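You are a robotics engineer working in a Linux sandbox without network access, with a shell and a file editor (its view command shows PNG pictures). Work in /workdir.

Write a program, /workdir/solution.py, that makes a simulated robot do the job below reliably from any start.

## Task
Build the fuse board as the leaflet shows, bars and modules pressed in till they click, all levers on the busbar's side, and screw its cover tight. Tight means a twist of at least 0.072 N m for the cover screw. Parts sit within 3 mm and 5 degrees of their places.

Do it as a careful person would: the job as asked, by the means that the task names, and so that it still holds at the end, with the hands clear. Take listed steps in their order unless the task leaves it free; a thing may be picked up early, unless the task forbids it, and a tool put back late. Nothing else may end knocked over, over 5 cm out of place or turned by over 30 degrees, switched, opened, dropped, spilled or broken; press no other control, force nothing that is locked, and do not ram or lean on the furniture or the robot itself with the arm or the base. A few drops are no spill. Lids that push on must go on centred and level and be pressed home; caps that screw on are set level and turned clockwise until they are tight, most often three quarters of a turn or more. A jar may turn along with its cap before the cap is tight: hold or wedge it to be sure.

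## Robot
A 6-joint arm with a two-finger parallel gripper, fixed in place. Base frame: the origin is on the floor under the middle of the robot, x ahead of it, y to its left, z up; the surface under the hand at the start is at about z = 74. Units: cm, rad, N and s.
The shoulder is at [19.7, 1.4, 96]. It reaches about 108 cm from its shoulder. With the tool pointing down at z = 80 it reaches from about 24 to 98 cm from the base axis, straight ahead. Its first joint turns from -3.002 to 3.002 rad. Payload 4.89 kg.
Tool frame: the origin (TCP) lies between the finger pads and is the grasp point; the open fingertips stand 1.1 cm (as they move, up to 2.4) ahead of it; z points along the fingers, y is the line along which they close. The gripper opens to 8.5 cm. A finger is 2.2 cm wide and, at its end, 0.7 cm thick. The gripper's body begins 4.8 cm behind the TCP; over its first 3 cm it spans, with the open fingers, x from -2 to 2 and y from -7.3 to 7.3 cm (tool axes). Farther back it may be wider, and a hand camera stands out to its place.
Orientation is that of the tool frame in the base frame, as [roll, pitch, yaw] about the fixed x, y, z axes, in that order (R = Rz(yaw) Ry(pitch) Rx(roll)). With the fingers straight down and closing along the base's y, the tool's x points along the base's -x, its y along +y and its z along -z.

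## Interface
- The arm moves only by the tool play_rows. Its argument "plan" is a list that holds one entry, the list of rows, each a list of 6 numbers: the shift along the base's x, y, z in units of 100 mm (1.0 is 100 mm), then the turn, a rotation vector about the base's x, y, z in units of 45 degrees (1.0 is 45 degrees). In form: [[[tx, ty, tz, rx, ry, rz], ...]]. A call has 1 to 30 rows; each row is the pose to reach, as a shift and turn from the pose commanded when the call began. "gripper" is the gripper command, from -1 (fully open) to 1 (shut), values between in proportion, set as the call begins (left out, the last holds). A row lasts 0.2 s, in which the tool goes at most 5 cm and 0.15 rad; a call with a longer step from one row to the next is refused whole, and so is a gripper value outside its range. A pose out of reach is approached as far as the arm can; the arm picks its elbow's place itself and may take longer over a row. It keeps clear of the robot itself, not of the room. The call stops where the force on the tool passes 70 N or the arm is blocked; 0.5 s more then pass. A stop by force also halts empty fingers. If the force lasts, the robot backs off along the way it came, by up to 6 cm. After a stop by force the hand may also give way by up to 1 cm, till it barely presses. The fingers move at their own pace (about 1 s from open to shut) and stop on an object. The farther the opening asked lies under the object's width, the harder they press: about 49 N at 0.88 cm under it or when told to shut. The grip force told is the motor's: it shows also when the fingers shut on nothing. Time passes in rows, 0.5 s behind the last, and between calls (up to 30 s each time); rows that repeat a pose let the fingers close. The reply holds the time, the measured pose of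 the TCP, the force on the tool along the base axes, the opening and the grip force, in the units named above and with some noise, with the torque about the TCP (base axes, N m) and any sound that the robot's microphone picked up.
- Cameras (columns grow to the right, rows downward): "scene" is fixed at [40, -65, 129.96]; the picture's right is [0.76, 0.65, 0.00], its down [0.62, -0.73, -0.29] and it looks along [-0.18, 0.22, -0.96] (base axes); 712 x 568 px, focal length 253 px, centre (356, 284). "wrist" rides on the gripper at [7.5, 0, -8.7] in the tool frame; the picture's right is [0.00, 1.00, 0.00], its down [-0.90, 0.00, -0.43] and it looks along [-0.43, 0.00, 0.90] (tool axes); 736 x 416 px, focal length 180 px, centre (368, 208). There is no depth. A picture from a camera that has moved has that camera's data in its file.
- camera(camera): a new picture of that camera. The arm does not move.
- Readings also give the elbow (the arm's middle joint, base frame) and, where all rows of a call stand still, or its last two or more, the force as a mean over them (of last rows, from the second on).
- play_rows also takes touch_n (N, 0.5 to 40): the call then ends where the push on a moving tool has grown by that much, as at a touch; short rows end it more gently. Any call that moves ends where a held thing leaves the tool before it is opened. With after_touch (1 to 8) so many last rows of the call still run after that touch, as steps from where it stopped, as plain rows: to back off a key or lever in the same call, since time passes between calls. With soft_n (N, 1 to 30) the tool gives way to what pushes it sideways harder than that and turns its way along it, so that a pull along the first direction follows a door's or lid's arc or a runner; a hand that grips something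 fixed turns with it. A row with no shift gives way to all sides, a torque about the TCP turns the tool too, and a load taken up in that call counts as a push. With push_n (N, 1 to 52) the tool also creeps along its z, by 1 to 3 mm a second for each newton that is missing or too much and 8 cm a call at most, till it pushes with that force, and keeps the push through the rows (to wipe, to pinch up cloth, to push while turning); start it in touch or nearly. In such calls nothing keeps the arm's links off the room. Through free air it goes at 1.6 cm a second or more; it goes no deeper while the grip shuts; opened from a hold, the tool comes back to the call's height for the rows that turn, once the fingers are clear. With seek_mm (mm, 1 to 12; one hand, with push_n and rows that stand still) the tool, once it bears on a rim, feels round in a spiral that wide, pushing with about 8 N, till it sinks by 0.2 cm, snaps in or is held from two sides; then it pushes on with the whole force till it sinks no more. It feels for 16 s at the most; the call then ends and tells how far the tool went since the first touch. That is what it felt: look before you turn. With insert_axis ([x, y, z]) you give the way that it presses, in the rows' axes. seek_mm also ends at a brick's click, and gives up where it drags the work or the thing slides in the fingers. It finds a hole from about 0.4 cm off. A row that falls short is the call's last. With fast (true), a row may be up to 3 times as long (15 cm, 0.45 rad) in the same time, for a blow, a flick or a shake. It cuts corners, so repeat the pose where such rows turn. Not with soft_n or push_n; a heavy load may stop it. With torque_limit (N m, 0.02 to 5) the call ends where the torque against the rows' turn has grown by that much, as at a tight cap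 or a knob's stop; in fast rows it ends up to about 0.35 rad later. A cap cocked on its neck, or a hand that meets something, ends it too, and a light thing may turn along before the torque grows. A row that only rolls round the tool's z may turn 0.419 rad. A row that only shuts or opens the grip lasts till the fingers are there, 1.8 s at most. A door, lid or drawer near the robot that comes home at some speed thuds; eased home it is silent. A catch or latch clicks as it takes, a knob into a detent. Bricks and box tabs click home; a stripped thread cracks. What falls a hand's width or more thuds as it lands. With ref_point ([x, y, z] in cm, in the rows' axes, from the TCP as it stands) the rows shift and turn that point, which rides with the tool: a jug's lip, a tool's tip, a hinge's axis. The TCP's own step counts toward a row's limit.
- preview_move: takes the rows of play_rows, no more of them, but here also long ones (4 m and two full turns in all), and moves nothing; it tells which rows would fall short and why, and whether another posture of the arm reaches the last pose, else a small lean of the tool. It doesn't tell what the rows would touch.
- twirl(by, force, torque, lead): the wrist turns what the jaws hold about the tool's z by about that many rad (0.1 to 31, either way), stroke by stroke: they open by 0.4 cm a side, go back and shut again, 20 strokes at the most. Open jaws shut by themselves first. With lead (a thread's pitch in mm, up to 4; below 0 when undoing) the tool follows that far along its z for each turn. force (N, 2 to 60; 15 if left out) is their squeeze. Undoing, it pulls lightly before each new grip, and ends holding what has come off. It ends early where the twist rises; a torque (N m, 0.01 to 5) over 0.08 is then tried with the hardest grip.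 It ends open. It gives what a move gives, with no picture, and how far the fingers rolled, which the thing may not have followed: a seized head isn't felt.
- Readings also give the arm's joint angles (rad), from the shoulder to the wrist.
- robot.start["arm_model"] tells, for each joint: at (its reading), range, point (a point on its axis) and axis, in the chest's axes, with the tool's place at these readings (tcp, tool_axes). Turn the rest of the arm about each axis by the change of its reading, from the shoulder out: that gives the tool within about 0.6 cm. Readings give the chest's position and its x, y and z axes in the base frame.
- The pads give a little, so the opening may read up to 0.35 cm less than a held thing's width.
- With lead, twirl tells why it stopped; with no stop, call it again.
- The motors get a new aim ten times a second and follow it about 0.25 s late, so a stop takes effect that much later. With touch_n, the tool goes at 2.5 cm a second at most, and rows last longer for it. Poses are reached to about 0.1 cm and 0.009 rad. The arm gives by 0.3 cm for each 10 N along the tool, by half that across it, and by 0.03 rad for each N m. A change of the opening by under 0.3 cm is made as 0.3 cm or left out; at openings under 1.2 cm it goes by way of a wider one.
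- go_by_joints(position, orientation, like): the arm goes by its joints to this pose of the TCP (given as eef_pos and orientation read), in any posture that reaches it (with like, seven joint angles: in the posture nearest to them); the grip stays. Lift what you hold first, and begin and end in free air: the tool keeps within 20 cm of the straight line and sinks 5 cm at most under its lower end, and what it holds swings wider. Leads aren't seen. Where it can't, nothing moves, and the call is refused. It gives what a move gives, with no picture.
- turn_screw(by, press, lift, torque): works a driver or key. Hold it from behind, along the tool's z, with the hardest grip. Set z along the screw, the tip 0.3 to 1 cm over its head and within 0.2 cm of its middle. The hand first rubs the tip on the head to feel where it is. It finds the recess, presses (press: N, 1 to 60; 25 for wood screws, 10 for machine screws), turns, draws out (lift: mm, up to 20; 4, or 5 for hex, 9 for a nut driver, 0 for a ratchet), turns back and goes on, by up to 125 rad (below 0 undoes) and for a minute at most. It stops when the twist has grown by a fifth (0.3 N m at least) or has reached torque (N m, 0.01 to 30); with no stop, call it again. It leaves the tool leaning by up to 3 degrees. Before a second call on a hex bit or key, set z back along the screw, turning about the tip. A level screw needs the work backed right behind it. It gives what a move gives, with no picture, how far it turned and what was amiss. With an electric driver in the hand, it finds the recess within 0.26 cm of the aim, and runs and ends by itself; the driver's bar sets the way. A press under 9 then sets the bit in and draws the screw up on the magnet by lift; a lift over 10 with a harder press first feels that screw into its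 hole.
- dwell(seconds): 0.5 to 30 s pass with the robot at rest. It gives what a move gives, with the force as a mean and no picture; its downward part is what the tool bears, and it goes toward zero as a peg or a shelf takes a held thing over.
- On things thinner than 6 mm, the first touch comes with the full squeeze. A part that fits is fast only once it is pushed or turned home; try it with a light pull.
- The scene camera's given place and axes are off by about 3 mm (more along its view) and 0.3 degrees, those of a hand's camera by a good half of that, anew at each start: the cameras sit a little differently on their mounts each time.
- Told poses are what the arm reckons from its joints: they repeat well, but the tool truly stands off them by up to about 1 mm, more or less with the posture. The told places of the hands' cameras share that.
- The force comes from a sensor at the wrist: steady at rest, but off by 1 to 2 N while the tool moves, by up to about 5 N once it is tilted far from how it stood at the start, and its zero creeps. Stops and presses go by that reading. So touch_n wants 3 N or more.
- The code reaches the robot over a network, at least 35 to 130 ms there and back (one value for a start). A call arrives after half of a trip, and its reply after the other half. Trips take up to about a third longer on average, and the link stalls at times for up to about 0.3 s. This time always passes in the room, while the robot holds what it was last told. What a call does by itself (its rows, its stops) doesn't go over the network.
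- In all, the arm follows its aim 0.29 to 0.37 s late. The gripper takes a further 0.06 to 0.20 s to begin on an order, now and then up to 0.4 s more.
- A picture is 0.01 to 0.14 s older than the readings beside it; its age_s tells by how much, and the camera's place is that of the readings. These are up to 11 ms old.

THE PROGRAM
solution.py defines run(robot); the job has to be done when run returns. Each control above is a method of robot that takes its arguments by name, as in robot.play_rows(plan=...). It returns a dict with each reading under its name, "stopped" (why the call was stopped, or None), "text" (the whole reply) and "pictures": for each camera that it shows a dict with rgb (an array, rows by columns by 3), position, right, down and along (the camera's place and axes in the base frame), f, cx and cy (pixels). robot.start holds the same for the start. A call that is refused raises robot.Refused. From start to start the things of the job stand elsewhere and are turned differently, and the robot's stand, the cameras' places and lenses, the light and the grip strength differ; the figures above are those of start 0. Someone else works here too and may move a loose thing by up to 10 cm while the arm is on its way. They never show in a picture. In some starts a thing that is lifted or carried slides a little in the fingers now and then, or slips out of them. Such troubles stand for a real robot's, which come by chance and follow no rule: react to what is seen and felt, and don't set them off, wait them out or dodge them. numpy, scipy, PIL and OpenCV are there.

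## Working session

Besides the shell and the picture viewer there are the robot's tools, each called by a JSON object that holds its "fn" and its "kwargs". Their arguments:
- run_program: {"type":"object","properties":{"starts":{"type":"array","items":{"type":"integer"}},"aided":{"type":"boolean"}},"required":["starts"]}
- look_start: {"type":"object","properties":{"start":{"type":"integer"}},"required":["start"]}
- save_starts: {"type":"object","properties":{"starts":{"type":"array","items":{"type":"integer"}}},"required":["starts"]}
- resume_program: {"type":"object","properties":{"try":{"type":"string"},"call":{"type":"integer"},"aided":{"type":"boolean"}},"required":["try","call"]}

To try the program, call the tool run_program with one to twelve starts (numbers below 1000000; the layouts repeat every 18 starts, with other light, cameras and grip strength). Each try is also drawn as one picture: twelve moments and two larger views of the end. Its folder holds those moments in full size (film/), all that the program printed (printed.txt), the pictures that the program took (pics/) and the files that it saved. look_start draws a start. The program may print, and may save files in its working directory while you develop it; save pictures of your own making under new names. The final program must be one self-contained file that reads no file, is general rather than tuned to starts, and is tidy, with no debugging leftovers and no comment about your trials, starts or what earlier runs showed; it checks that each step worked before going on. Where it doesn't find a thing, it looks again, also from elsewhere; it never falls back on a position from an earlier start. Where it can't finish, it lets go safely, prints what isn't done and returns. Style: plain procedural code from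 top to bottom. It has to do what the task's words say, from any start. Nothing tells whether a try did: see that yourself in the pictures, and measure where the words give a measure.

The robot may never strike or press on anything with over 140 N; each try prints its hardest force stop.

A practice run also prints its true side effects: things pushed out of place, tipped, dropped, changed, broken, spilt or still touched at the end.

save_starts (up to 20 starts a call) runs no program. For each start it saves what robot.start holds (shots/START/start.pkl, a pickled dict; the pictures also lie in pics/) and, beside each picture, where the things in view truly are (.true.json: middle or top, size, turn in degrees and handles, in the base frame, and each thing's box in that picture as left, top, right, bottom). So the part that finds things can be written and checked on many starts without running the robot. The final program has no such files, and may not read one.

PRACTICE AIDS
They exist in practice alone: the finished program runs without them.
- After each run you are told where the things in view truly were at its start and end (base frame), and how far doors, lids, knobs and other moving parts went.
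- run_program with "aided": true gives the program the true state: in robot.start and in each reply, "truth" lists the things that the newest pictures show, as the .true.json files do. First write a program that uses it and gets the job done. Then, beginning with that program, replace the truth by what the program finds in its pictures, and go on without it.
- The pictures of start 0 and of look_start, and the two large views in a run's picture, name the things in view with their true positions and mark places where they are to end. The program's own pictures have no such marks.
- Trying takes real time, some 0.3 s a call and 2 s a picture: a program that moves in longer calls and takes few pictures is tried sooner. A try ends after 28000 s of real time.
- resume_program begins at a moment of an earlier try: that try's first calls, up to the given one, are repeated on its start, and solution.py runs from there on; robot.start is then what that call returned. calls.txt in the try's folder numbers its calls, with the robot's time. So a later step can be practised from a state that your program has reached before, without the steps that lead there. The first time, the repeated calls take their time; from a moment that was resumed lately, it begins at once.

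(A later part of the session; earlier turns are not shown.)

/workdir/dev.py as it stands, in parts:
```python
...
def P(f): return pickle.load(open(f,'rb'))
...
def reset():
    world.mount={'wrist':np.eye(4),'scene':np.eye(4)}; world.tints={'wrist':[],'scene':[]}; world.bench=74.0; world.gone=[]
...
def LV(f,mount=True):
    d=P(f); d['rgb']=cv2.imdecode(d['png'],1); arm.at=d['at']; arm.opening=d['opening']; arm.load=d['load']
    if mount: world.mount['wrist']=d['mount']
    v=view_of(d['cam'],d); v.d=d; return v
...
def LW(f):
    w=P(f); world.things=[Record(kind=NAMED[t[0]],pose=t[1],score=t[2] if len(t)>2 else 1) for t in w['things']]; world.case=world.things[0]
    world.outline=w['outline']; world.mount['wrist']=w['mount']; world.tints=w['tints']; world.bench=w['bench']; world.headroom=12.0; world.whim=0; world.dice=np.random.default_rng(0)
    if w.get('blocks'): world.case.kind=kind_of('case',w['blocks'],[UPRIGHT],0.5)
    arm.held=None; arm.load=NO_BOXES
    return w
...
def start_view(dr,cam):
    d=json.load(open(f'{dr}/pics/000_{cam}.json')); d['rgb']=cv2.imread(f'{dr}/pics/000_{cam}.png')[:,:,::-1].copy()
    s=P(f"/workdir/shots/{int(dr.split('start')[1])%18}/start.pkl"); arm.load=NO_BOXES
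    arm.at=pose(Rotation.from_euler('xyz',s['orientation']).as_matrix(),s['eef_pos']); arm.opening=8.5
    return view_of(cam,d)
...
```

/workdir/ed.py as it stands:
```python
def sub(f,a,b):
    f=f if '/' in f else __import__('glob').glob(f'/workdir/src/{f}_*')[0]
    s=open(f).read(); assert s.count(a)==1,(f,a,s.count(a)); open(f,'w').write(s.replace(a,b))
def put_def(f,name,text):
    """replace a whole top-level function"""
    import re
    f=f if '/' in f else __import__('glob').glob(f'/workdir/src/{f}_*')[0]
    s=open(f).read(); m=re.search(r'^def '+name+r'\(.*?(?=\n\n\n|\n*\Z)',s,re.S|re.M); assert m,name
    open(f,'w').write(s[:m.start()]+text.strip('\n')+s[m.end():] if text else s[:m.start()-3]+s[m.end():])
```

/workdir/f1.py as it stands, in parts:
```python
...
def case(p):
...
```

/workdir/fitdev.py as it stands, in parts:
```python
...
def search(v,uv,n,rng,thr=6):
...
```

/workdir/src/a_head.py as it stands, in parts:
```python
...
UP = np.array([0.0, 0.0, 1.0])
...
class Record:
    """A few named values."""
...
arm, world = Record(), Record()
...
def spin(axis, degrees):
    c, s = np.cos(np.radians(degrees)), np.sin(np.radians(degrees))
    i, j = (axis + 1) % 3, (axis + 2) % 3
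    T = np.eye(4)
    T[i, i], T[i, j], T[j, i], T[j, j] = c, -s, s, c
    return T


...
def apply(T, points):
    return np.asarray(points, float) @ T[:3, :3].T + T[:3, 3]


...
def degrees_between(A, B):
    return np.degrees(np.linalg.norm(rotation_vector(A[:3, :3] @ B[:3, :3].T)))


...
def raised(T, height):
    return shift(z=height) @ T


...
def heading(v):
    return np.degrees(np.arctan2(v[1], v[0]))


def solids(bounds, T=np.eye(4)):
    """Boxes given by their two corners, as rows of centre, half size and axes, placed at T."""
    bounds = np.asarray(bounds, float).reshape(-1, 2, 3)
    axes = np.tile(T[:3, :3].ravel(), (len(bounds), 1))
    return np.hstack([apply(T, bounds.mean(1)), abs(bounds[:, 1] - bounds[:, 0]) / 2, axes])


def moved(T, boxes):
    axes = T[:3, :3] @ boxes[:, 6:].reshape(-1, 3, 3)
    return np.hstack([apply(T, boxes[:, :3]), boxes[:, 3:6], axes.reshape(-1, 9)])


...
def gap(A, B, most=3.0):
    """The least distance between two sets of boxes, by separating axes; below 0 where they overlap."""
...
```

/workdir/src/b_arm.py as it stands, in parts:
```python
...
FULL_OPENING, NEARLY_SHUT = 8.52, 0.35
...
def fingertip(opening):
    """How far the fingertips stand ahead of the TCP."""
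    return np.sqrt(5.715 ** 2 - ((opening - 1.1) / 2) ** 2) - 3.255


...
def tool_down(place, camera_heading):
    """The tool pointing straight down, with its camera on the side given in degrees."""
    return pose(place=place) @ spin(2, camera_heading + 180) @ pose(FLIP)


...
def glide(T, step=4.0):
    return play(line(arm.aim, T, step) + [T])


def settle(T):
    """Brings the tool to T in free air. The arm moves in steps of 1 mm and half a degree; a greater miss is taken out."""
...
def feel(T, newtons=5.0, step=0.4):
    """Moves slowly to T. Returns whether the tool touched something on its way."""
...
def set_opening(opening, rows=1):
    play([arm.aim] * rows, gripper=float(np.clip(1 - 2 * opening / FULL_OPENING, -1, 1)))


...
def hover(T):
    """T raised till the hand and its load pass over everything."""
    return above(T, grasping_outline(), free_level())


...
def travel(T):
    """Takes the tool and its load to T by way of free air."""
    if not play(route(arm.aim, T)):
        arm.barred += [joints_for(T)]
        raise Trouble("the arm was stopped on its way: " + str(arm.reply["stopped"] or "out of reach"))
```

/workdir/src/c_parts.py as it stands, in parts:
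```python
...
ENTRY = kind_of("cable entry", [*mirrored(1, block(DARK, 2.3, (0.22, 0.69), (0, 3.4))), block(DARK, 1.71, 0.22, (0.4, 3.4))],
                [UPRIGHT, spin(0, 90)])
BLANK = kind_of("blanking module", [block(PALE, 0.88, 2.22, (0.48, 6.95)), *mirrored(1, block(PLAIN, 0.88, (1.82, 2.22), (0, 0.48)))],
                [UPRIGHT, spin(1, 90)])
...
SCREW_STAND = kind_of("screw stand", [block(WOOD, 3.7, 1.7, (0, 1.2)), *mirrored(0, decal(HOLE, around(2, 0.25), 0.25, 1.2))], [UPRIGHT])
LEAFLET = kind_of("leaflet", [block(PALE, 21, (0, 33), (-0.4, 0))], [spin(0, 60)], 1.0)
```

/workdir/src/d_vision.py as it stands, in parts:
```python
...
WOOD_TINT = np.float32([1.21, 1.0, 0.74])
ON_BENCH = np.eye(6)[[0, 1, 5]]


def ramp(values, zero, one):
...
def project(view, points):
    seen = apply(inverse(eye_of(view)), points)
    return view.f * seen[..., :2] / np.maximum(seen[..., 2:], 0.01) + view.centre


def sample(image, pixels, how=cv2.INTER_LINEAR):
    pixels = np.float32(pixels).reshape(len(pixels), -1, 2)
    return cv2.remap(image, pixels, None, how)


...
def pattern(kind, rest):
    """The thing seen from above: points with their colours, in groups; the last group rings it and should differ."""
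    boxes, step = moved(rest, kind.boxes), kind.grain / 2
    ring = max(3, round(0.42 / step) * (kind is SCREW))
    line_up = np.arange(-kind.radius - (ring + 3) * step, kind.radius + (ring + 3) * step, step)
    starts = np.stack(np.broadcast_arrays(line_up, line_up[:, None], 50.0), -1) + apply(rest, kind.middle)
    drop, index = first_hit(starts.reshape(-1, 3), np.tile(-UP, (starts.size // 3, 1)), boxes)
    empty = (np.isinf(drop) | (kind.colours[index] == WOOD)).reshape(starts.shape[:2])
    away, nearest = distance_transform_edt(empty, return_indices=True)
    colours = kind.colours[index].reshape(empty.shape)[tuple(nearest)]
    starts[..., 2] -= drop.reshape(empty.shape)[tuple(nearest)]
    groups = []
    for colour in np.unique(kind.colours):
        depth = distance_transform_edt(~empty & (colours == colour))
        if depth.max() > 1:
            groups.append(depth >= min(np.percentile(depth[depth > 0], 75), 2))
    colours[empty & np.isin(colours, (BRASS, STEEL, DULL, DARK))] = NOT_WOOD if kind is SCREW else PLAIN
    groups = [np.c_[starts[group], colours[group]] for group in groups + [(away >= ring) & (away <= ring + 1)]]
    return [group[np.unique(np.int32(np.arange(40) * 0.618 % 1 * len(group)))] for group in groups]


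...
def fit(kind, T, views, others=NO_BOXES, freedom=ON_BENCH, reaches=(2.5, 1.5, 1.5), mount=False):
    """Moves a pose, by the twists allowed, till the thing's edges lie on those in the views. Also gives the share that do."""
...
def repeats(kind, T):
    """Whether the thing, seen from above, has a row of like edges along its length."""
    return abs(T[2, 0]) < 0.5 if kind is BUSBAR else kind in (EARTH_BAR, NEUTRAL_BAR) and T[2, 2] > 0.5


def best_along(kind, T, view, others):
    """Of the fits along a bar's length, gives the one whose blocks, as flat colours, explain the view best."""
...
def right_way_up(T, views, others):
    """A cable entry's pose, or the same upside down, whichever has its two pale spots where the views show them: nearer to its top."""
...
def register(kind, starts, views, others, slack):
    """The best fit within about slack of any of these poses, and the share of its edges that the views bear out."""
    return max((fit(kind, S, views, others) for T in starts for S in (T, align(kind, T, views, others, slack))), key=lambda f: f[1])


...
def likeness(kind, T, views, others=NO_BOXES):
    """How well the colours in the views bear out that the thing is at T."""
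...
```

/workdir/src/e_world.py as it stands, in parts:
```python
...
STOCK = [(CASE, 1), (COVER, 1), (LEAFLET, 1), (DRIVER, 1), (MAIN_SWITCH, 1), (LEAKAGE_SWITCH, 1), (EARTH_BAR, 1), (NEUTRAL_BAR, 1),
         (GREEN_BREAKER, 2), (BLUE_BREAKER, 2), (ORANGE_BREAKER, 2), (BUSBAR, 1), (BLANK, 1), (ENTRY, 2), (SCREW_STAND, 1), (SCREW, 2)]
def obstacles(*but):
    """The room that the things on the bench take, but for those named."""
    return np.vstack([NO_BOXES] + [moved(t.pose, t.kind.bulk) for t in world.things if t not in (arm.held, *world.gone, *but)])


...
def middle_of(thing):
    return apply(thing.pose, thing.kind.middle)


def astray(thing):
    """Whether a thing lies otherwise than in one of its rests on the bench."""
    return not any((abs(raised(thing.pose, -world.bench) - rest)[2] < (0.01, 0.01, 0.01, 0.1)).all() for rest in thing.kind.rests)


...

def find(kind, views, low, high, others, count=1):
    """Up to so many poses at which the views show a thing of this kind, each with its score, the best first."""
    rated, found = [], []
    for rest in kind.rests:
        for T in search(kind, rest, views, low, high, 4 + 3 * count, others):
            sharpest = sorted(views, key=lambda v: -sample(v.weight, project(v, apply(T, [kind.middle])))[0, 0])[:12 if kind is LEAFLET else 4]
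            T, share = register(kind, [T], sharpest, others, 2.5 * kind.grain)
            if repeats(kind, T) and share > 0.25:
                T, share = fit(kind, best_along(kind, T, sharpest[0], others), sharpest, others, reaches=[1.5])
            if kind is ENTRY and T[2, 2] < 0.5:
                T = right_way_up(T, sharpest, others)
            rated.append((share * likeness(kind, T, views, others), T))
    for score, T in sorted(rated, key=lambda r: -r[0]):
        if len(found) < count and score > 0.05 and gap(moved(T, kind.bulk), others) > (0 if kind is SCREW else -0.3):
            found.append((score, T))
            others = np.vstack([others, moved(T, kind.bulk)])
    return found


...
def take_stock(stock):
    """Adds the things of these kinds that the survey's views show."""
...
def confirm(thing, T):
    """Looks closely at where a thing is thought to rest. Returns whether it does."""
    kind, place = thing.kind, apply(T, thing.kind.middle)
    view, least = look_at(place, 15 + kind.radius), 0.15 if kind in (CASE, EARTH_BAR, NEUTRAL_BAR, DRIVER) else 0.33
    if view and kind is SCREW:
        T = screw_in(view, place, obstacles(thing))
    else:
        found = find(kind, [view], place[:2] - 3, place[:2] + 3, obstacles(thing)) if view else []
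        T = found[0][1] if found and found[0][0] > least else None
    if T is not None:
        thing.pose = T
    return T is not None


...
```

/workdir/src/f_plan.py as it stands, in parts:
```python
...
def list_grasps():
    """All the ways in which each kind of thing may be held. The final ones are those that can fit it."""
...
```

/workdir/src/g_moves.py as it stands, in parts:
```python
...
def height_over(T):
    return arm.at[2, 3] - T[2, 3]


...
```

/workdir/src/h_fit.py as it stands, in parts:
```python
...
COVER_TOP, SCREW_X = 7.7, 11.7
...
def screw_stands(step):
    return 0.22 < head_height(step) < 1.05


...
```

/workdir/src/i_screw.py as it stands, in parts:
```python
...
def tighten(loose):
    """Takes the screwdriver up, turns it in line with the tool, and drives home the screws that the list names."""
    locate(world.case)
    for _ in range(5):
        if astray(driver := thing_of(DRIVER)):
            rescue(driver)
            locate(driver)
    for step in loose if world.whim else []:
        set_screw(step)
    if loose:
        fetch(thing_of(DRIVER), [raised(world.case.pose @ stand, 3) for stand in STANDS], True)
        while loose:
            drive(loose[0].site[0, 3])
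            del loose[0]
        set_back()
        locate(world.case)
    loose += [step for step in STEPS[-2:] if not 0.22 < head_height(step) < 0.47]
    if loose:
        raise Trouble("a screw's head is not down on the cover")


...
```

```bash
cd /workdir && for d in runs/055_*; do echo "$(basename $d) heads: $(grep 'head_height' $d/log.txt | awk '{print $3}' | head -6 | tr '\n' ' ') tips: $(grep 'twist has grown' $d/log.txt | grep 'screw turned' | sed 's/.*tip \[//; s/\].*//' | awk '{print $3}' | head -3 | tr '\n' ' ') covertap: $(awk '/plan cover last True/{f=1} f&&/ tap /{print $3; n++} /seat cover/{if(f) exit}' $d/log.txt | tail -2 | tr '\n' ' ') $(grep 'seat cover' $d/log.txt | awk '{print $5}' | tr '\n' ' ')"; done; grep -n "def feel" -A22 src/b_arm.py; grep -n "def fingertip" -A6 src/*.py; grep -n "NEARLY_SHUT" src/*.py | head -3; sed -n 355,392p runs/055_start174/log.txt | cut -c1-170
```

```text
055_start170 heads: 0.84 0.84 0.33 0.34  tips: 7.74 7.74  covertap: 0.01  0.01 
055_start171 heads:  tips:  covertap:  
055_start172 heads: 0.82 0.84 0.84 0.37 0.34  tips: 8.37 7.75  covertap: -0.00  -0.00 
055_start173 heads: 0.84 0.86 0.36 0.36  tips: 7.75 7.74  covertap: 0.01  0.02 
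055_start174 heads: 0.92 0.95 0.48 0.49 0.48 0.48  tips: 7.77 7.78 7.77  covertap: -0.00  0.01 
055_start175 heads: 0.74 0.09 0.74 0.22 0.25  tips: 7.73 8.52  covertap: 0.03  0.04 
055_start176 heads: 0.86 0.84 0.36 0.37  tips: 7.77 7.71  covertap: 0.01  0.01 
055_start177 heads: 0.83 0.82 0.34 0.37  tips: 7.72 7.73  covertap: 0.02  0.02 
055_start178 heads: 0.80 0.83 0.34 0.34  tips: 7.74 8.16  covertap: -0.02  -0.01 
055_start179 heads: 0.11 0.82 0.81 0.35 0.36  tips: 7.75 7.730e+00  covertap: 0.01  0.01 
135:def feel(T, newtons=5.0, step=0.4):
136-    """Moves slowly to T. Returns whether the tool touched something on its way."""
137-    start = arm.aim[:3, 3]
138-    if play(line(arm.aim, T, step), touch_n=newtons):
139-        return False
140-    if "row's line" in arm.reply["text"]:
141-        way = unit(T[:3, 3] - start)
142-        arm.aim = pose(T[:3, :3], start + way * (way @ (arm.at[:3, 3] - start)))
143-    return True
144-
145-
146-def set_opening(opening, rows=1):
147-    play([arm.aim] * rows, gripper=float(np.clip(1 - 2 * opening / FULL_OPENING, -1, 1)))
148-
149-
150-def grasping_outline():
151-    """The hand with what it holds, in the tool frame."""
152-    return np.vstack([hand(arm.opening), arm.load])
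153-
154-
155-def above(T, outline, level):
156-    """T raised till the outline, given in the tool frame, and the wrist are over the level."""
157-    return raised(T, max(0.0, level - min(lowest(moved(T, outline)), lowest(arm_outline(T)))))
src/b_arm.py:49:def fingertip(opening):
src/b_arm.py-50-    """How far the fingertips stand ahead of the TCP."""
src/b_arm.py-51-    return np.sqrt(5.715 ** 2 - ((opening - 1.1) / 2) ** 2) - 3.255
src/b_arm.py-52-
src/b_arm.py-53-
src/b_arm.py-54-def pads(opening):
src/b_arm.py-55-    y, z = opening / 2, fingertip(opening)
src/b_arm.py:8:FULL_OPENING, NEARLY_SHUT = 8.52, 0.35
src/f_plan.py:233:    tools = [pose(place=top) @ spin(2, side) @ spin(1, lean) @ tool_down(fingertip(NEARLY_SHUT) * UP, turn)
src/f_plan.py:240:            if all(gap(np.vstack([moved(S @ T, hand(NEARLY_SHUT)), arm_outline(S @ T)]), others) > 0.1 for S in steps):
 951    confirm screw True view 160 [ 37.69 -63.51  74.42] yaw -136.0 up [-0.99  0.    0.17] 
 951    neighbours [] 
 951    plan screw last True w 0.8 back [-0.28 -0.    0.96] open 2.4/1.4 to [ 73.27 -42.47  82.7 ] yaw -70.9 up [0. 0. 1.] q [-0.7  0.8  1.4  2.4  1.7  0.5]
 954      refit screw True 0.67 view 161 moved [0. 0.] 0.0 
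 961        touch 0.43 over aim; z 2.14 F [-1.5 -1.9  2.6]
 964    pick screw w 0.9 grip 24.6
 967    grip [] view 162 changed [0. 0. 0.] 0.0 
 967    refit case True 0.64 view 162 moved [-0.12  0.04] 0.1 
 971      tap -0.19 at [ 1.169e+01 -1.000e-02  8.510e+00] F [-0.9  0.3  1.1]
 972    seat screw h 0.10 off [-0.01 -0.04]
 980        touch 0.82 over aim; z 11.07 F [-0.1  0.7  0.6]
 982    head_height 0.92
 982  set_screw DONE screw t 2236 real 1837 cpu 162 mem 521
 991  find case [(0.66, [65.6, -51.3])]
 991  album 4 True [0.67, 0.67] view 166 moved [ 0.12 -0.03] 0.0 
 993    confirm screw True view 167 [ 62.13 -33.92  74.42] yaw -44.0 up [-0.99  0.    0.17] 
 993    neighbours [] 
 993    plan screw last False w 0.8 back [-0.99 -0.    0.17] open 2.4/2.4 to [ 37.57 -63.43  74.42] yaw -135.0 up [-0.99  0.    0.17] q [-1.3  0.8  1.5  2.3  1.6  1.1]
 996      refit screw True 0.67 view 168 moved [0. 0.] 0.0 
1002        touch 0.41 over aim; z 2.51 F [0.  0.2 1.2]
1005    pick screw w 0.9 grip 41.0
1007      grip [] view 169 changed [0. 0. 0.] 0.0 
1010        touch 0.72 over aim; z 2.62 F [-0.4  0.3  1.1]
1015    put done
1017    confirm screw True view 170 [ 37.62 -63.52  74.42] yaw -132.0 up [-0.99  0.    0.17] 
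1017    neighbours [] 
1017    plan screw last True w 0.8 back [-0.28 -0.    0.96] open 2.4/1.4 to [ 57.97 -60.16  82.7 ] yaw -10.8 up [0. 0. 1.] q [-1.1  0.8  1.4  2.3  1.3 -0.9]
1020      refit screw True 0.67 view 171 moved [0. 0.] 0.0 
1026        touch 0.43 over aim; z 2.14 F [-1.1 -1.2  2.4]
1029    pick screw w 0.9 grip 23.9
1032    grip [] view 172 changed [0. 0. 0.] 0.0 
1032    refit case True 0.57 view 172 moved [-0.   -0.05] 0.0 
1036      tap -0.20 at [-11.68  -0.     8.5 ] F [-0.2 -0.1  1.1]
1037    seat screw h -0.18 off [ 0.02 -0.01]
1045        touch 0.85 over aim; z 11.1 F [-0.5  0.6  1.8]
1047    head_height 0.95
1047  set_screw DONE screw t 2387 real 1947 cpu 168 mem 524
1056  find case [(0.65, [65.6, -51.3])]
```

```bash
cd /workdir && cat ed.py | head -30; cat > e6.py <<'E'
from ed import *
sub('d',"    return [group[np.unique(np.int32(np.arange(40) * 0.618 % 1 * len(group)))] for group in groups]",
 "    return [group[np.argsort(group[:, :2] @ SCATTER / step % 1)[:40]] for group in groups]")
sub('d',"ON_BENCH = np.eye(6)[[0, 1, 5]]\n","ON_BENCH = np.eye(6)[[0, 1, 5]]\nSCATTER = (0.7549, 0.5698)\n")
sub('d',"The thing seen from above: points with their colours, in groups;","The thing seen from above: evenly scattered points with their colours, in groups;")
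sub('c',"""[spin(0, 60)], 1.0)
""","""[spin(0, 60)], 1.0)
LEAFLET_FOOT = solids([(-21.5, 0, -0.2), (21.5, 20, 0.2)], spin(0, -60))
LEAFLET.bulk = np.vstack([LEAFLET.bulk, LEAFLET_FOOT])
""")
f='/workdir/src/e_world.py'
sub(f,'''def find(kind, views, low, high, others, count=1):
    """Up to so many poses at which the views show a thing of this kind, each with its score, the best first."""
    rated, found = [], []
    for rest in kind.rests:
        for T in search(kind, rest, views, low, high, 4 + 3 * count, others):
            sharpest = sorted(views, key=lambda v: -sample(v.weight, project(v, apply(T, [kind.middle])))[0, 0])[:12 if kind is LEAFLET else 4]
            T, share = register(kind, [T], sharpest, others, 2.5 * kind.grain)
            if repeats(kind, T) and share > 0.25:
                T, share = fit(kind, best_along(kind, T, sharpest[0], others), sharpest, others, reaches=[1.5])
            if kind is ENTRY and T[2, 2] < 0.5:
                T = right_way_up(T, sharpest, others)
            rated.append((share * likeness(kind, T, views, others), T))
''','''def find(kind, views, low, high, others, count=1, guesses=()):
    """Up to so many poses at which the views show a thing of this kind, each with its score, the best first."""
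    rated, found = [], []
    for T in [*guesses, *(T for rest in kind.rests for T in search(kind, rest, views, low, high, 4 + 3 * count, others))]:
        sharpest = sorted(views, key=lambda v: -sample(v.weight, project(v, apply(T, [kind.middle])))[0, 0])[:12 if kind is LEAFLET else 4]
        T, share = register(kind, [T], sharpest, others, 2.5 * kind.grain)
        if repeats(kind, T) and share > 0.25:
            T, share = fit(kind, best_along(kind, T, sharpest[0], others), sharpest, others, reaches=[1.5])
        if kind is ENTRY and T[2, 2] < 0.5:
            T = right_way_up(T, sharpest, others)
        rated.append((share * likeness(kind, T, views, others), T))
''')
sub(f,"found = find(kind, [view], place[:2] - 3, place[:2] + 3, obstacles(thing)) if view else []","found = find(kind, [view], place[:2] - 3, place[:2] + 3, obstacles(thing), 1, [T]) if view else []")
put_def('h','head_height','''def cover_height(x, y):
    """Feels with the fingertips how high over the cover's model a spot of it is."""
    place = apply(world.case.pose, (x, y, COVER_TOP))
    T = tool_down(place + fingertip(NEARLY_SHUT) * UP, heading(arm.base - place))
    travel(raised(T, 2))
    settle(raised(T, 2))
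    feel(raised(T, -0.4), 3, 0.08)
    height = height_over(T)
    glide(raised(T, 2), 0.5)
    glide(hover(arm.aim))
    return height


def head_height(step):
    """How far the screw at this step's hole stands up from the cover beside it."""
    set_opening(NEARLY_SHUT)
    return cover_height(step.site[0, 3], 0) - min(cover_height(step.site[0, 3], 6), 0.2)''')
sub('h',"0.22 < head_height(step) < 1.05","0.17 < head_height(step) < 1.05")
sub('i',"0.22 < head_height(step) < 0.47","0.17 < head_height(step) < 0.47")
E
python e6.py; grep -n "def solids" -A8 src/a_head.py; grep -n "confirm(" src/*.py; grep -n "LEAFLET" src/*.py | grep -v "^src/e_world\|^src/c_parts"
```

```text
def sub(f,a,b):
    f=f if '/' in f else __import__('glob').glob(f'/workdir/src/{f}_*')[0]
    s=open(f).read(); assert s.count(a)==1,(f,a,s.count(a)); open(f,'w').write(s.replace(a,b))
def put_def(f,name,text):
    """replace a whole top-level function"""
    import re
    f=f if '/' in f else __import__('glob').glob(f'/workdir/src/{f}_*')[0]
    s=open(f).read(); m=re.search(r'^def '+name+r'\(.*?(?=\n\n\n|\n*\Z)',s,re.S|re.M); assert m,name
    open(f,'w').write(s[:m.start()]+text.strip('\n')+s[m.end():] if text else s[:m.start()-3]+s[m.end():])
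91:def solids(bounds, T=np.eye(4)):
92-    """Boxes given by their two corners, as rows of centre, half size and axes, placed at T."""
93-    bounds = np.asarray(bounds, float).reshape(-1, 2, 3)
94-    axes = np.tile(T[:3, :3].ravel(), (len(bounds), 1))
95-    return np.hstack([apply(T, bounds.mean(1)), abs(bounds[:, 1] - bounds[:, 0]) / 2, axes])
96-
97-
98-def moved(T, boxes):
99-    axes = T[:3, :3] @ boxes[:, 6:].reshape(-1, 3, 3)
src/e_world.py:175:        if doubtful and not confirm(thing, thing.pose) and not seek(thing, world.views):
src/e_world.py:206:def confirm(thing, T):
src/e_world.py:224:    return (low < high - 2).all() and any(confirm(thing, T) for _, T in find(thing.kind, views, low, high, obstacles(thing), count))
src/e_world.py:250:        found = not astray(thing) and thing not in world.gone and confirm(thing, thing.pose) or find_again(thing)
src/ee_stray.py:222:    if any(kind is SCREW or np.allclose(abs(T[2, :3]), abs(rest[2, :3]), atol=0.14) for rest in rests) and confirm(thing, T):
src/ee_stray.py:260:            confirm(case, known) or seek_nearby(case)
src/b_arm.py:167:    leaflet = np.vstack([NO_BOXES] + [moved(t.pose, t.kind.bulk) for t in world.things if t.kind is LEAFLET])
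src/d_vision.py:159:                                             (columns + 2 * edge, rows + 2 * edge), grain, 1e-4 if kind is LEAFLET else 0.05)
```

```bash
cd /workdir && sed -n 205,301p src/ee_stray.py; sed -n 160,192p src/b_arm.py
```

```text
def is_twin(kind, T, views):
    """Whether the views show a module at T with the lever of another kind of the same shape."""
    points = apply(T, [(x, -0.96, 7.4) for x in (-0.4, 0, 0.4)])
    for twins in ({MAIN_SWITCH: RED, LEAKAGE_SWITCH: YELLOW}, {ORANGE_BREAKER: ORANGE, BLUE_BREAKER: BLUE, GREEN_BREAKER: GREEN}):
        if kind in twins:
            shades = {k: sum(sample(view.shades[colour], project(view, points)).mean() for view in views) for k, colour in twins.items()}
            return max(shades.values()) > shades[kind] + 80
    return False


def take_as_found(thing, T):
    """Notes that a thing lies at T, more exactly where that is one of its rests. It is not believed where the fingers have twice
    found nothing, nor is a screw on the open bench, unless it stands on its head or a close look bears it out."""
    kind, place = thing.kind, apply(T, thing.kind.middle)
    rests = [rest for rest in kind.rests if abs(place[2] - world.bench - apply(rest, kind.middle)[2]) < 0.5]
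    if any(kind is SCREW or np.allclose(abs(T[2, :3]), abs(rest[2, :3]), atol=0.14) for rest in rests) and confirm(thing, T):
        return True
    if kind is SCREW and T[2, 2] > -0.9 and gap(moved(T, kind.bulk), obstacles(thing)) > 0.6:
        return False
    if sum(np.linalg.norm(place - miss) < 0.5 * kind.radius for miss in world.misses) > 1:
        return False
    thing.pose = T
    return True


def seek_any_pose(thing, clues, low, high, least):
    """Looks for a thing, however it lies, between two corners of the bench. Returns whether it was found.
    The screwdriver is too long to show whole in most views, so a doubtful spot is looked at anew."""
    kind, others = thing.kind, obstacles(thing)
    for _ in range(4):
        T, score = any_pose(kind, thing.pose, clues, np.r_[low, world.bench], np.r_[high, world.bench + 12], others)
        if kind is DRIVER and 0.03 < score < 0.2:
            place = apply(T, kind.middle)
            closer = [clues_in(view, obstacles(thing)) for view in views_round(place, 32)] or clues
            again = any_pose(kind, T, closer, np.r_[place[:2] - 8, world.bench], np.r_[place[:2] + 8, world.bench + 12], others)
            T, score = again if again[1] > score else (T, score)
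        if score <= least:
            break
        if not is_twin(kind, T, [clue.view for clue in clues]) and take_as_found(thing, T):
            return True
        others = np.vstack([others, solids([(-2, -2, -2), (2, 2, 2)], T) if kind is SCREW else moved(T, kind.bulk)])
    return False


def seek_in_case(thing, least=0.13):
    """Takes the kept views of the case once more, and looks for the thing in what has changed."""
    case = world.case
    set_opening(FULL_OPENING)
    for _ in range(2):
        known = case.pose
        pairs = [(look_from([known @ inverse(before.case) @ before.tool]), before) for before in world.album]
        pairs = [pair for pair in pairs if pair[0]]
        if not refit_case([view for view, _ in pairs]):
            confirm(case, known) or seek_nearby(case)
        if distance(known, case.pose) < 0.3 and degrees_between(known, case.pose) < 1:
            break
    clues = [clues_in(view, obstacles(thing), before) for view, before in pairs]
    return bool(clues) and seek_any_pose(thing, clues, case.pose[:2, 3] - 22, case.pose[:2, 3] + 22, least)


def seek_on_bench(thing, place, least=0.13):
    """Looks from all sides for a thing that lies near a place in any way."""
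    views = views_round(np.r_[place[:2], world.bench])
    mark_gone(views, np.r_[place[:2], world.bench])
    clues = [clues_in(view, obstacles(thing)) for view in views]
    return bool(clues) and seek_any_pose(thing, clues, place[:2] - 16, place[:2] + 16, least)


def seek_odd_spots(thing):
    """Looks closely at the spots where the last views of the whole bench show something that is not known."""
    clues, (low, high) = [clues_in(view, obstacles(thing)) for view in world.views[1:]], bench_bounds(0)
    places = likely_places(thing.kind, clues, np.r_[low, world.bench], np.r_[high, world.bench + 4], 400)
    for _ in range(4):
        if len(places):
            near = np.linalg.norm(places - places[:, None], axis=2) < 6
            place = places[near[near.sum(1).argmax()]].mean(0)
            if seek_on_bench(thing, place):
                return True
            places = places[np.linalg.norm(places - place, axis=1) > 14]
    return False


def find_again(thing):
    """Looks ever more widely for a thing that is not where it was. It stays off the list of things if it isn't found.
    From above, an odd pose may pass for a rest; so where one is likely, the thing is first looked at from all sides."""
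    forget(thing)
    place = middle_of(thing)
    by_case = (abs(apply(inverse(world.case.pose), place)[:2]) < (20, 17)).all()
    odd = thing.kind is not SCREW and (world.whim > 0.8 or astray(thing) and place[2] < world.bench + 5)
    found = (by_case and seek_in_case(thing) or odd and seek_on_bench(thing, place) or seek_nearby(thing)
             or not odd and seek_on_bench(thing, place) or not by_case and seek_in_case(thing)
             or seek_everywhere(thing) or seek_odd_spots(thing) or seek_in_case(thing, 0.05))
    world.things, world.views, world.misses = world.things + [thing] * bool(found), [], world.misses * bool(found)
    return found

def hover(T):
    """T raised till the hand and its load pass over everything."""
    return above(T, grasping_outline(), free_level())


def drawn_in(T):
    """T moved towards the robot till the arm reaches it and keeps off the leaflet."""
    leaflet = np.vstack([NO_BOXES] + [moved(t.pose, t.kind.bulk) for t in world.things if t.kind is LEAFLET])
    for _ in range(20):
        if joints_for(T)[2] > JOINT_LOW[2] and gap(np.vstack([moved(T, grasping_outline()), arm_outline(T)]), leaflet) >= 3:
            break
        T = shift(*1.5 * unit((arm.base - T[:3, 3]) * (1, 1, 0))) @ T
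    return T


def route(A, B):
    """Poses from A up over everything, across by the joints, and down to B."""
    outline, level = grasping_outline(), free_level()
    first, last = above(A, outline, level), above(B, outline, level)
    start, end = joints_for(first), joints_for(last)
    count = int(np.ceil(abs(end - start).max() / 0.1))
    corners = [drawn_in(above(links_at(start + (end - start) * k / count)[2], outline, level)) for k in range(1, count)]
    poses = []
    for corner in [first, first] + corners + [last, last, B]:
        poses += line(poses[-1] if poses else A, corner)
    return poses


def travel(T):
    """Takes the tool and its load to T by way of free air."""
    if not play(route(arm.aim, T)):
        arm.barred += [joints_for(T)]
        raise Trouble("the arm was stopped on its way: " + str(arm.reply["stopped"] or "out of reach"))
```

```bash
cd /workdir && cat > e6.py <<'E'
from ed import *
f='/workdir/src/e_world.py'
sub(f,"        found = find(kind, [view], place[:2] - 3, place[:2] + 3, obstacles(thing), 1, [T]) if view else []",
"""        guesses = [] if astray(Record(kind=kind, pose=T)) else [T]
        found = find(kind, [view], place[:2] - 3, place[:2] + 3, obstacles(thing), 1, guesses) if view else []""")
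E
python e6.py; cat > t131.py <<'E'
from dev import *
import dev,re,os
list_grasps()
for dr in sorted(sum((glob.glob(p) for p in sys.argv[1:]),[])):
    st=sorted(glob.glob(dr+'/state_0*'))
    if not st: continue
    reset(); w=LW(st[0]); arm.base=w['base']; ref=list(world.things); vs=[start_view(dr,'scene')] if os.path.exists(dr+'/pics/000_scene.png') else []
    for f in sorted(glob.glob(dr+'/view_*'))[:20]:
        d=P(f)
        if len(d['things'])>3: break
        if d['position'][2]-74>32.5: vs.append(LV(f,False))
    world.views=vs; world.things=[]; take_stock(STOCK[:1]); c=world.things[0]; cs=f'case {c.score:.2f} off {np.linalg.norm(middle_of(c)-middle_of(ref[0])):.1f}'
    world.things=[world.case]; take_stock(STOCK[1:]); out=[]; ratio=[]
    for t in ref[1:]:
        m=[(np.linalg.norm(middle_of(t)-middle_of(q)),q.score,degrees_between(t.pose,q.pose)) for q in world.things if q.kind is t.kind]
        if not m or min(m)[0]>1.0: out.append(f'{t.kind.name} off {min(m)[0]:.1f} s {min(m)[1]:.2f}/{t.score:.2f}' if m else t.kind.name+' none')
        else:
            ratio.append(min(m)[1]/t.score)
            if min(m)[2]>10 and t.kind.name.split()[-1] in ('breaker','switch','module','cover','screwdriver'): out.append(f'{t.kind.name} turned {min(m)[2]:.0f}')
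    L=[t for t in ref if t.kind is LEAFLET][0]
    g=min((gap(moved(t.pose,t.kind.bulk),moved(L.pose,LEAFLET_FOOT)),t.kind.name) for t in ref if t is not L)
    print(dr[5:],len(vs),cs,out,f'ratio {np.median(ratio):.2f} {min(ratio):.2f}','blank',[round(float(t.score),2) for t in world.things+ref if t.kind is BLANK],f'foot gap {g[0]:.1f} {g[1]}',flush=True)
E
export OMP_NUM_THREADS=1 OPENBLAS_NUM_THREADS=1
(python t131.py 'runs/055_start17[0-4]' > v/o1.txt 2>&1 &) ; timeout 560 python t131.py 'runs/055_start17[5-9]' > v/o2.txt 2>&1; sleep 10; cat v/o1.txt v/o2.txt
```

```text
055_start170 13 case 0.40 off 0.1 [] ratio 1.01 0.75 blank [0.51, 0.52] foot gap 3.0 blanking module
055_start171 13 case 0.53 off 0.0 ['blanking module off 73.4 s 0.42/1.00'] ratio 1.02 0.90 blank [0.42, 1.0] foot gap -0.4 blanking module
055_start172 11 case 0.38 off 0.0 [] ratio 1.01 0.79 blank [0.43, 0.41] foot gap 3.0 blanking module
055_start173 13 case 0.36 off 0.1 [] ratio 1.00 0.76 blank [0.34, 0.33] foot gap 2.3 earth leakage switch
055_start174 11 case 0.46 off 0.1 [] ratio 1.00 0.86 blank [0.49, 0.49] foot gap 3.0 blanking module
055_start175 13 case 0.26 off 0.1 ['orange lever breaker off 24.9 s 0.23/0.21'] ratio 0.99 0.86 blank [0.42, 0.4] foot gap 2.3 case
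055_start176 13 case 0.44 off 0.0 [] ratio 0.99 0.82 blank [0.37, 0.37] foot gap 2.1 case
055_start177 13 case 0.43 off 0.1 [] ratio 1.01 0.76 blank [0.51, 0.48] foot gap 3.0 blanking module
055_start178 14 case 0.22 off 0.0 ['orange lever breaker off 25.4 s 0.14/0.19', 'cable entry off 1.5 s 0.23/0.26'] ratio 0.98 0.65 blank [0.34, 0.33] foot gap 2.9 cover
055_start179 13 case 0.38 off 0.1 ['cable entry off 1.1 s 0.20/0.37'] ratio 0.99 0.90 blank [0.44, 0.48] foot gap 3.0 blanking module
```

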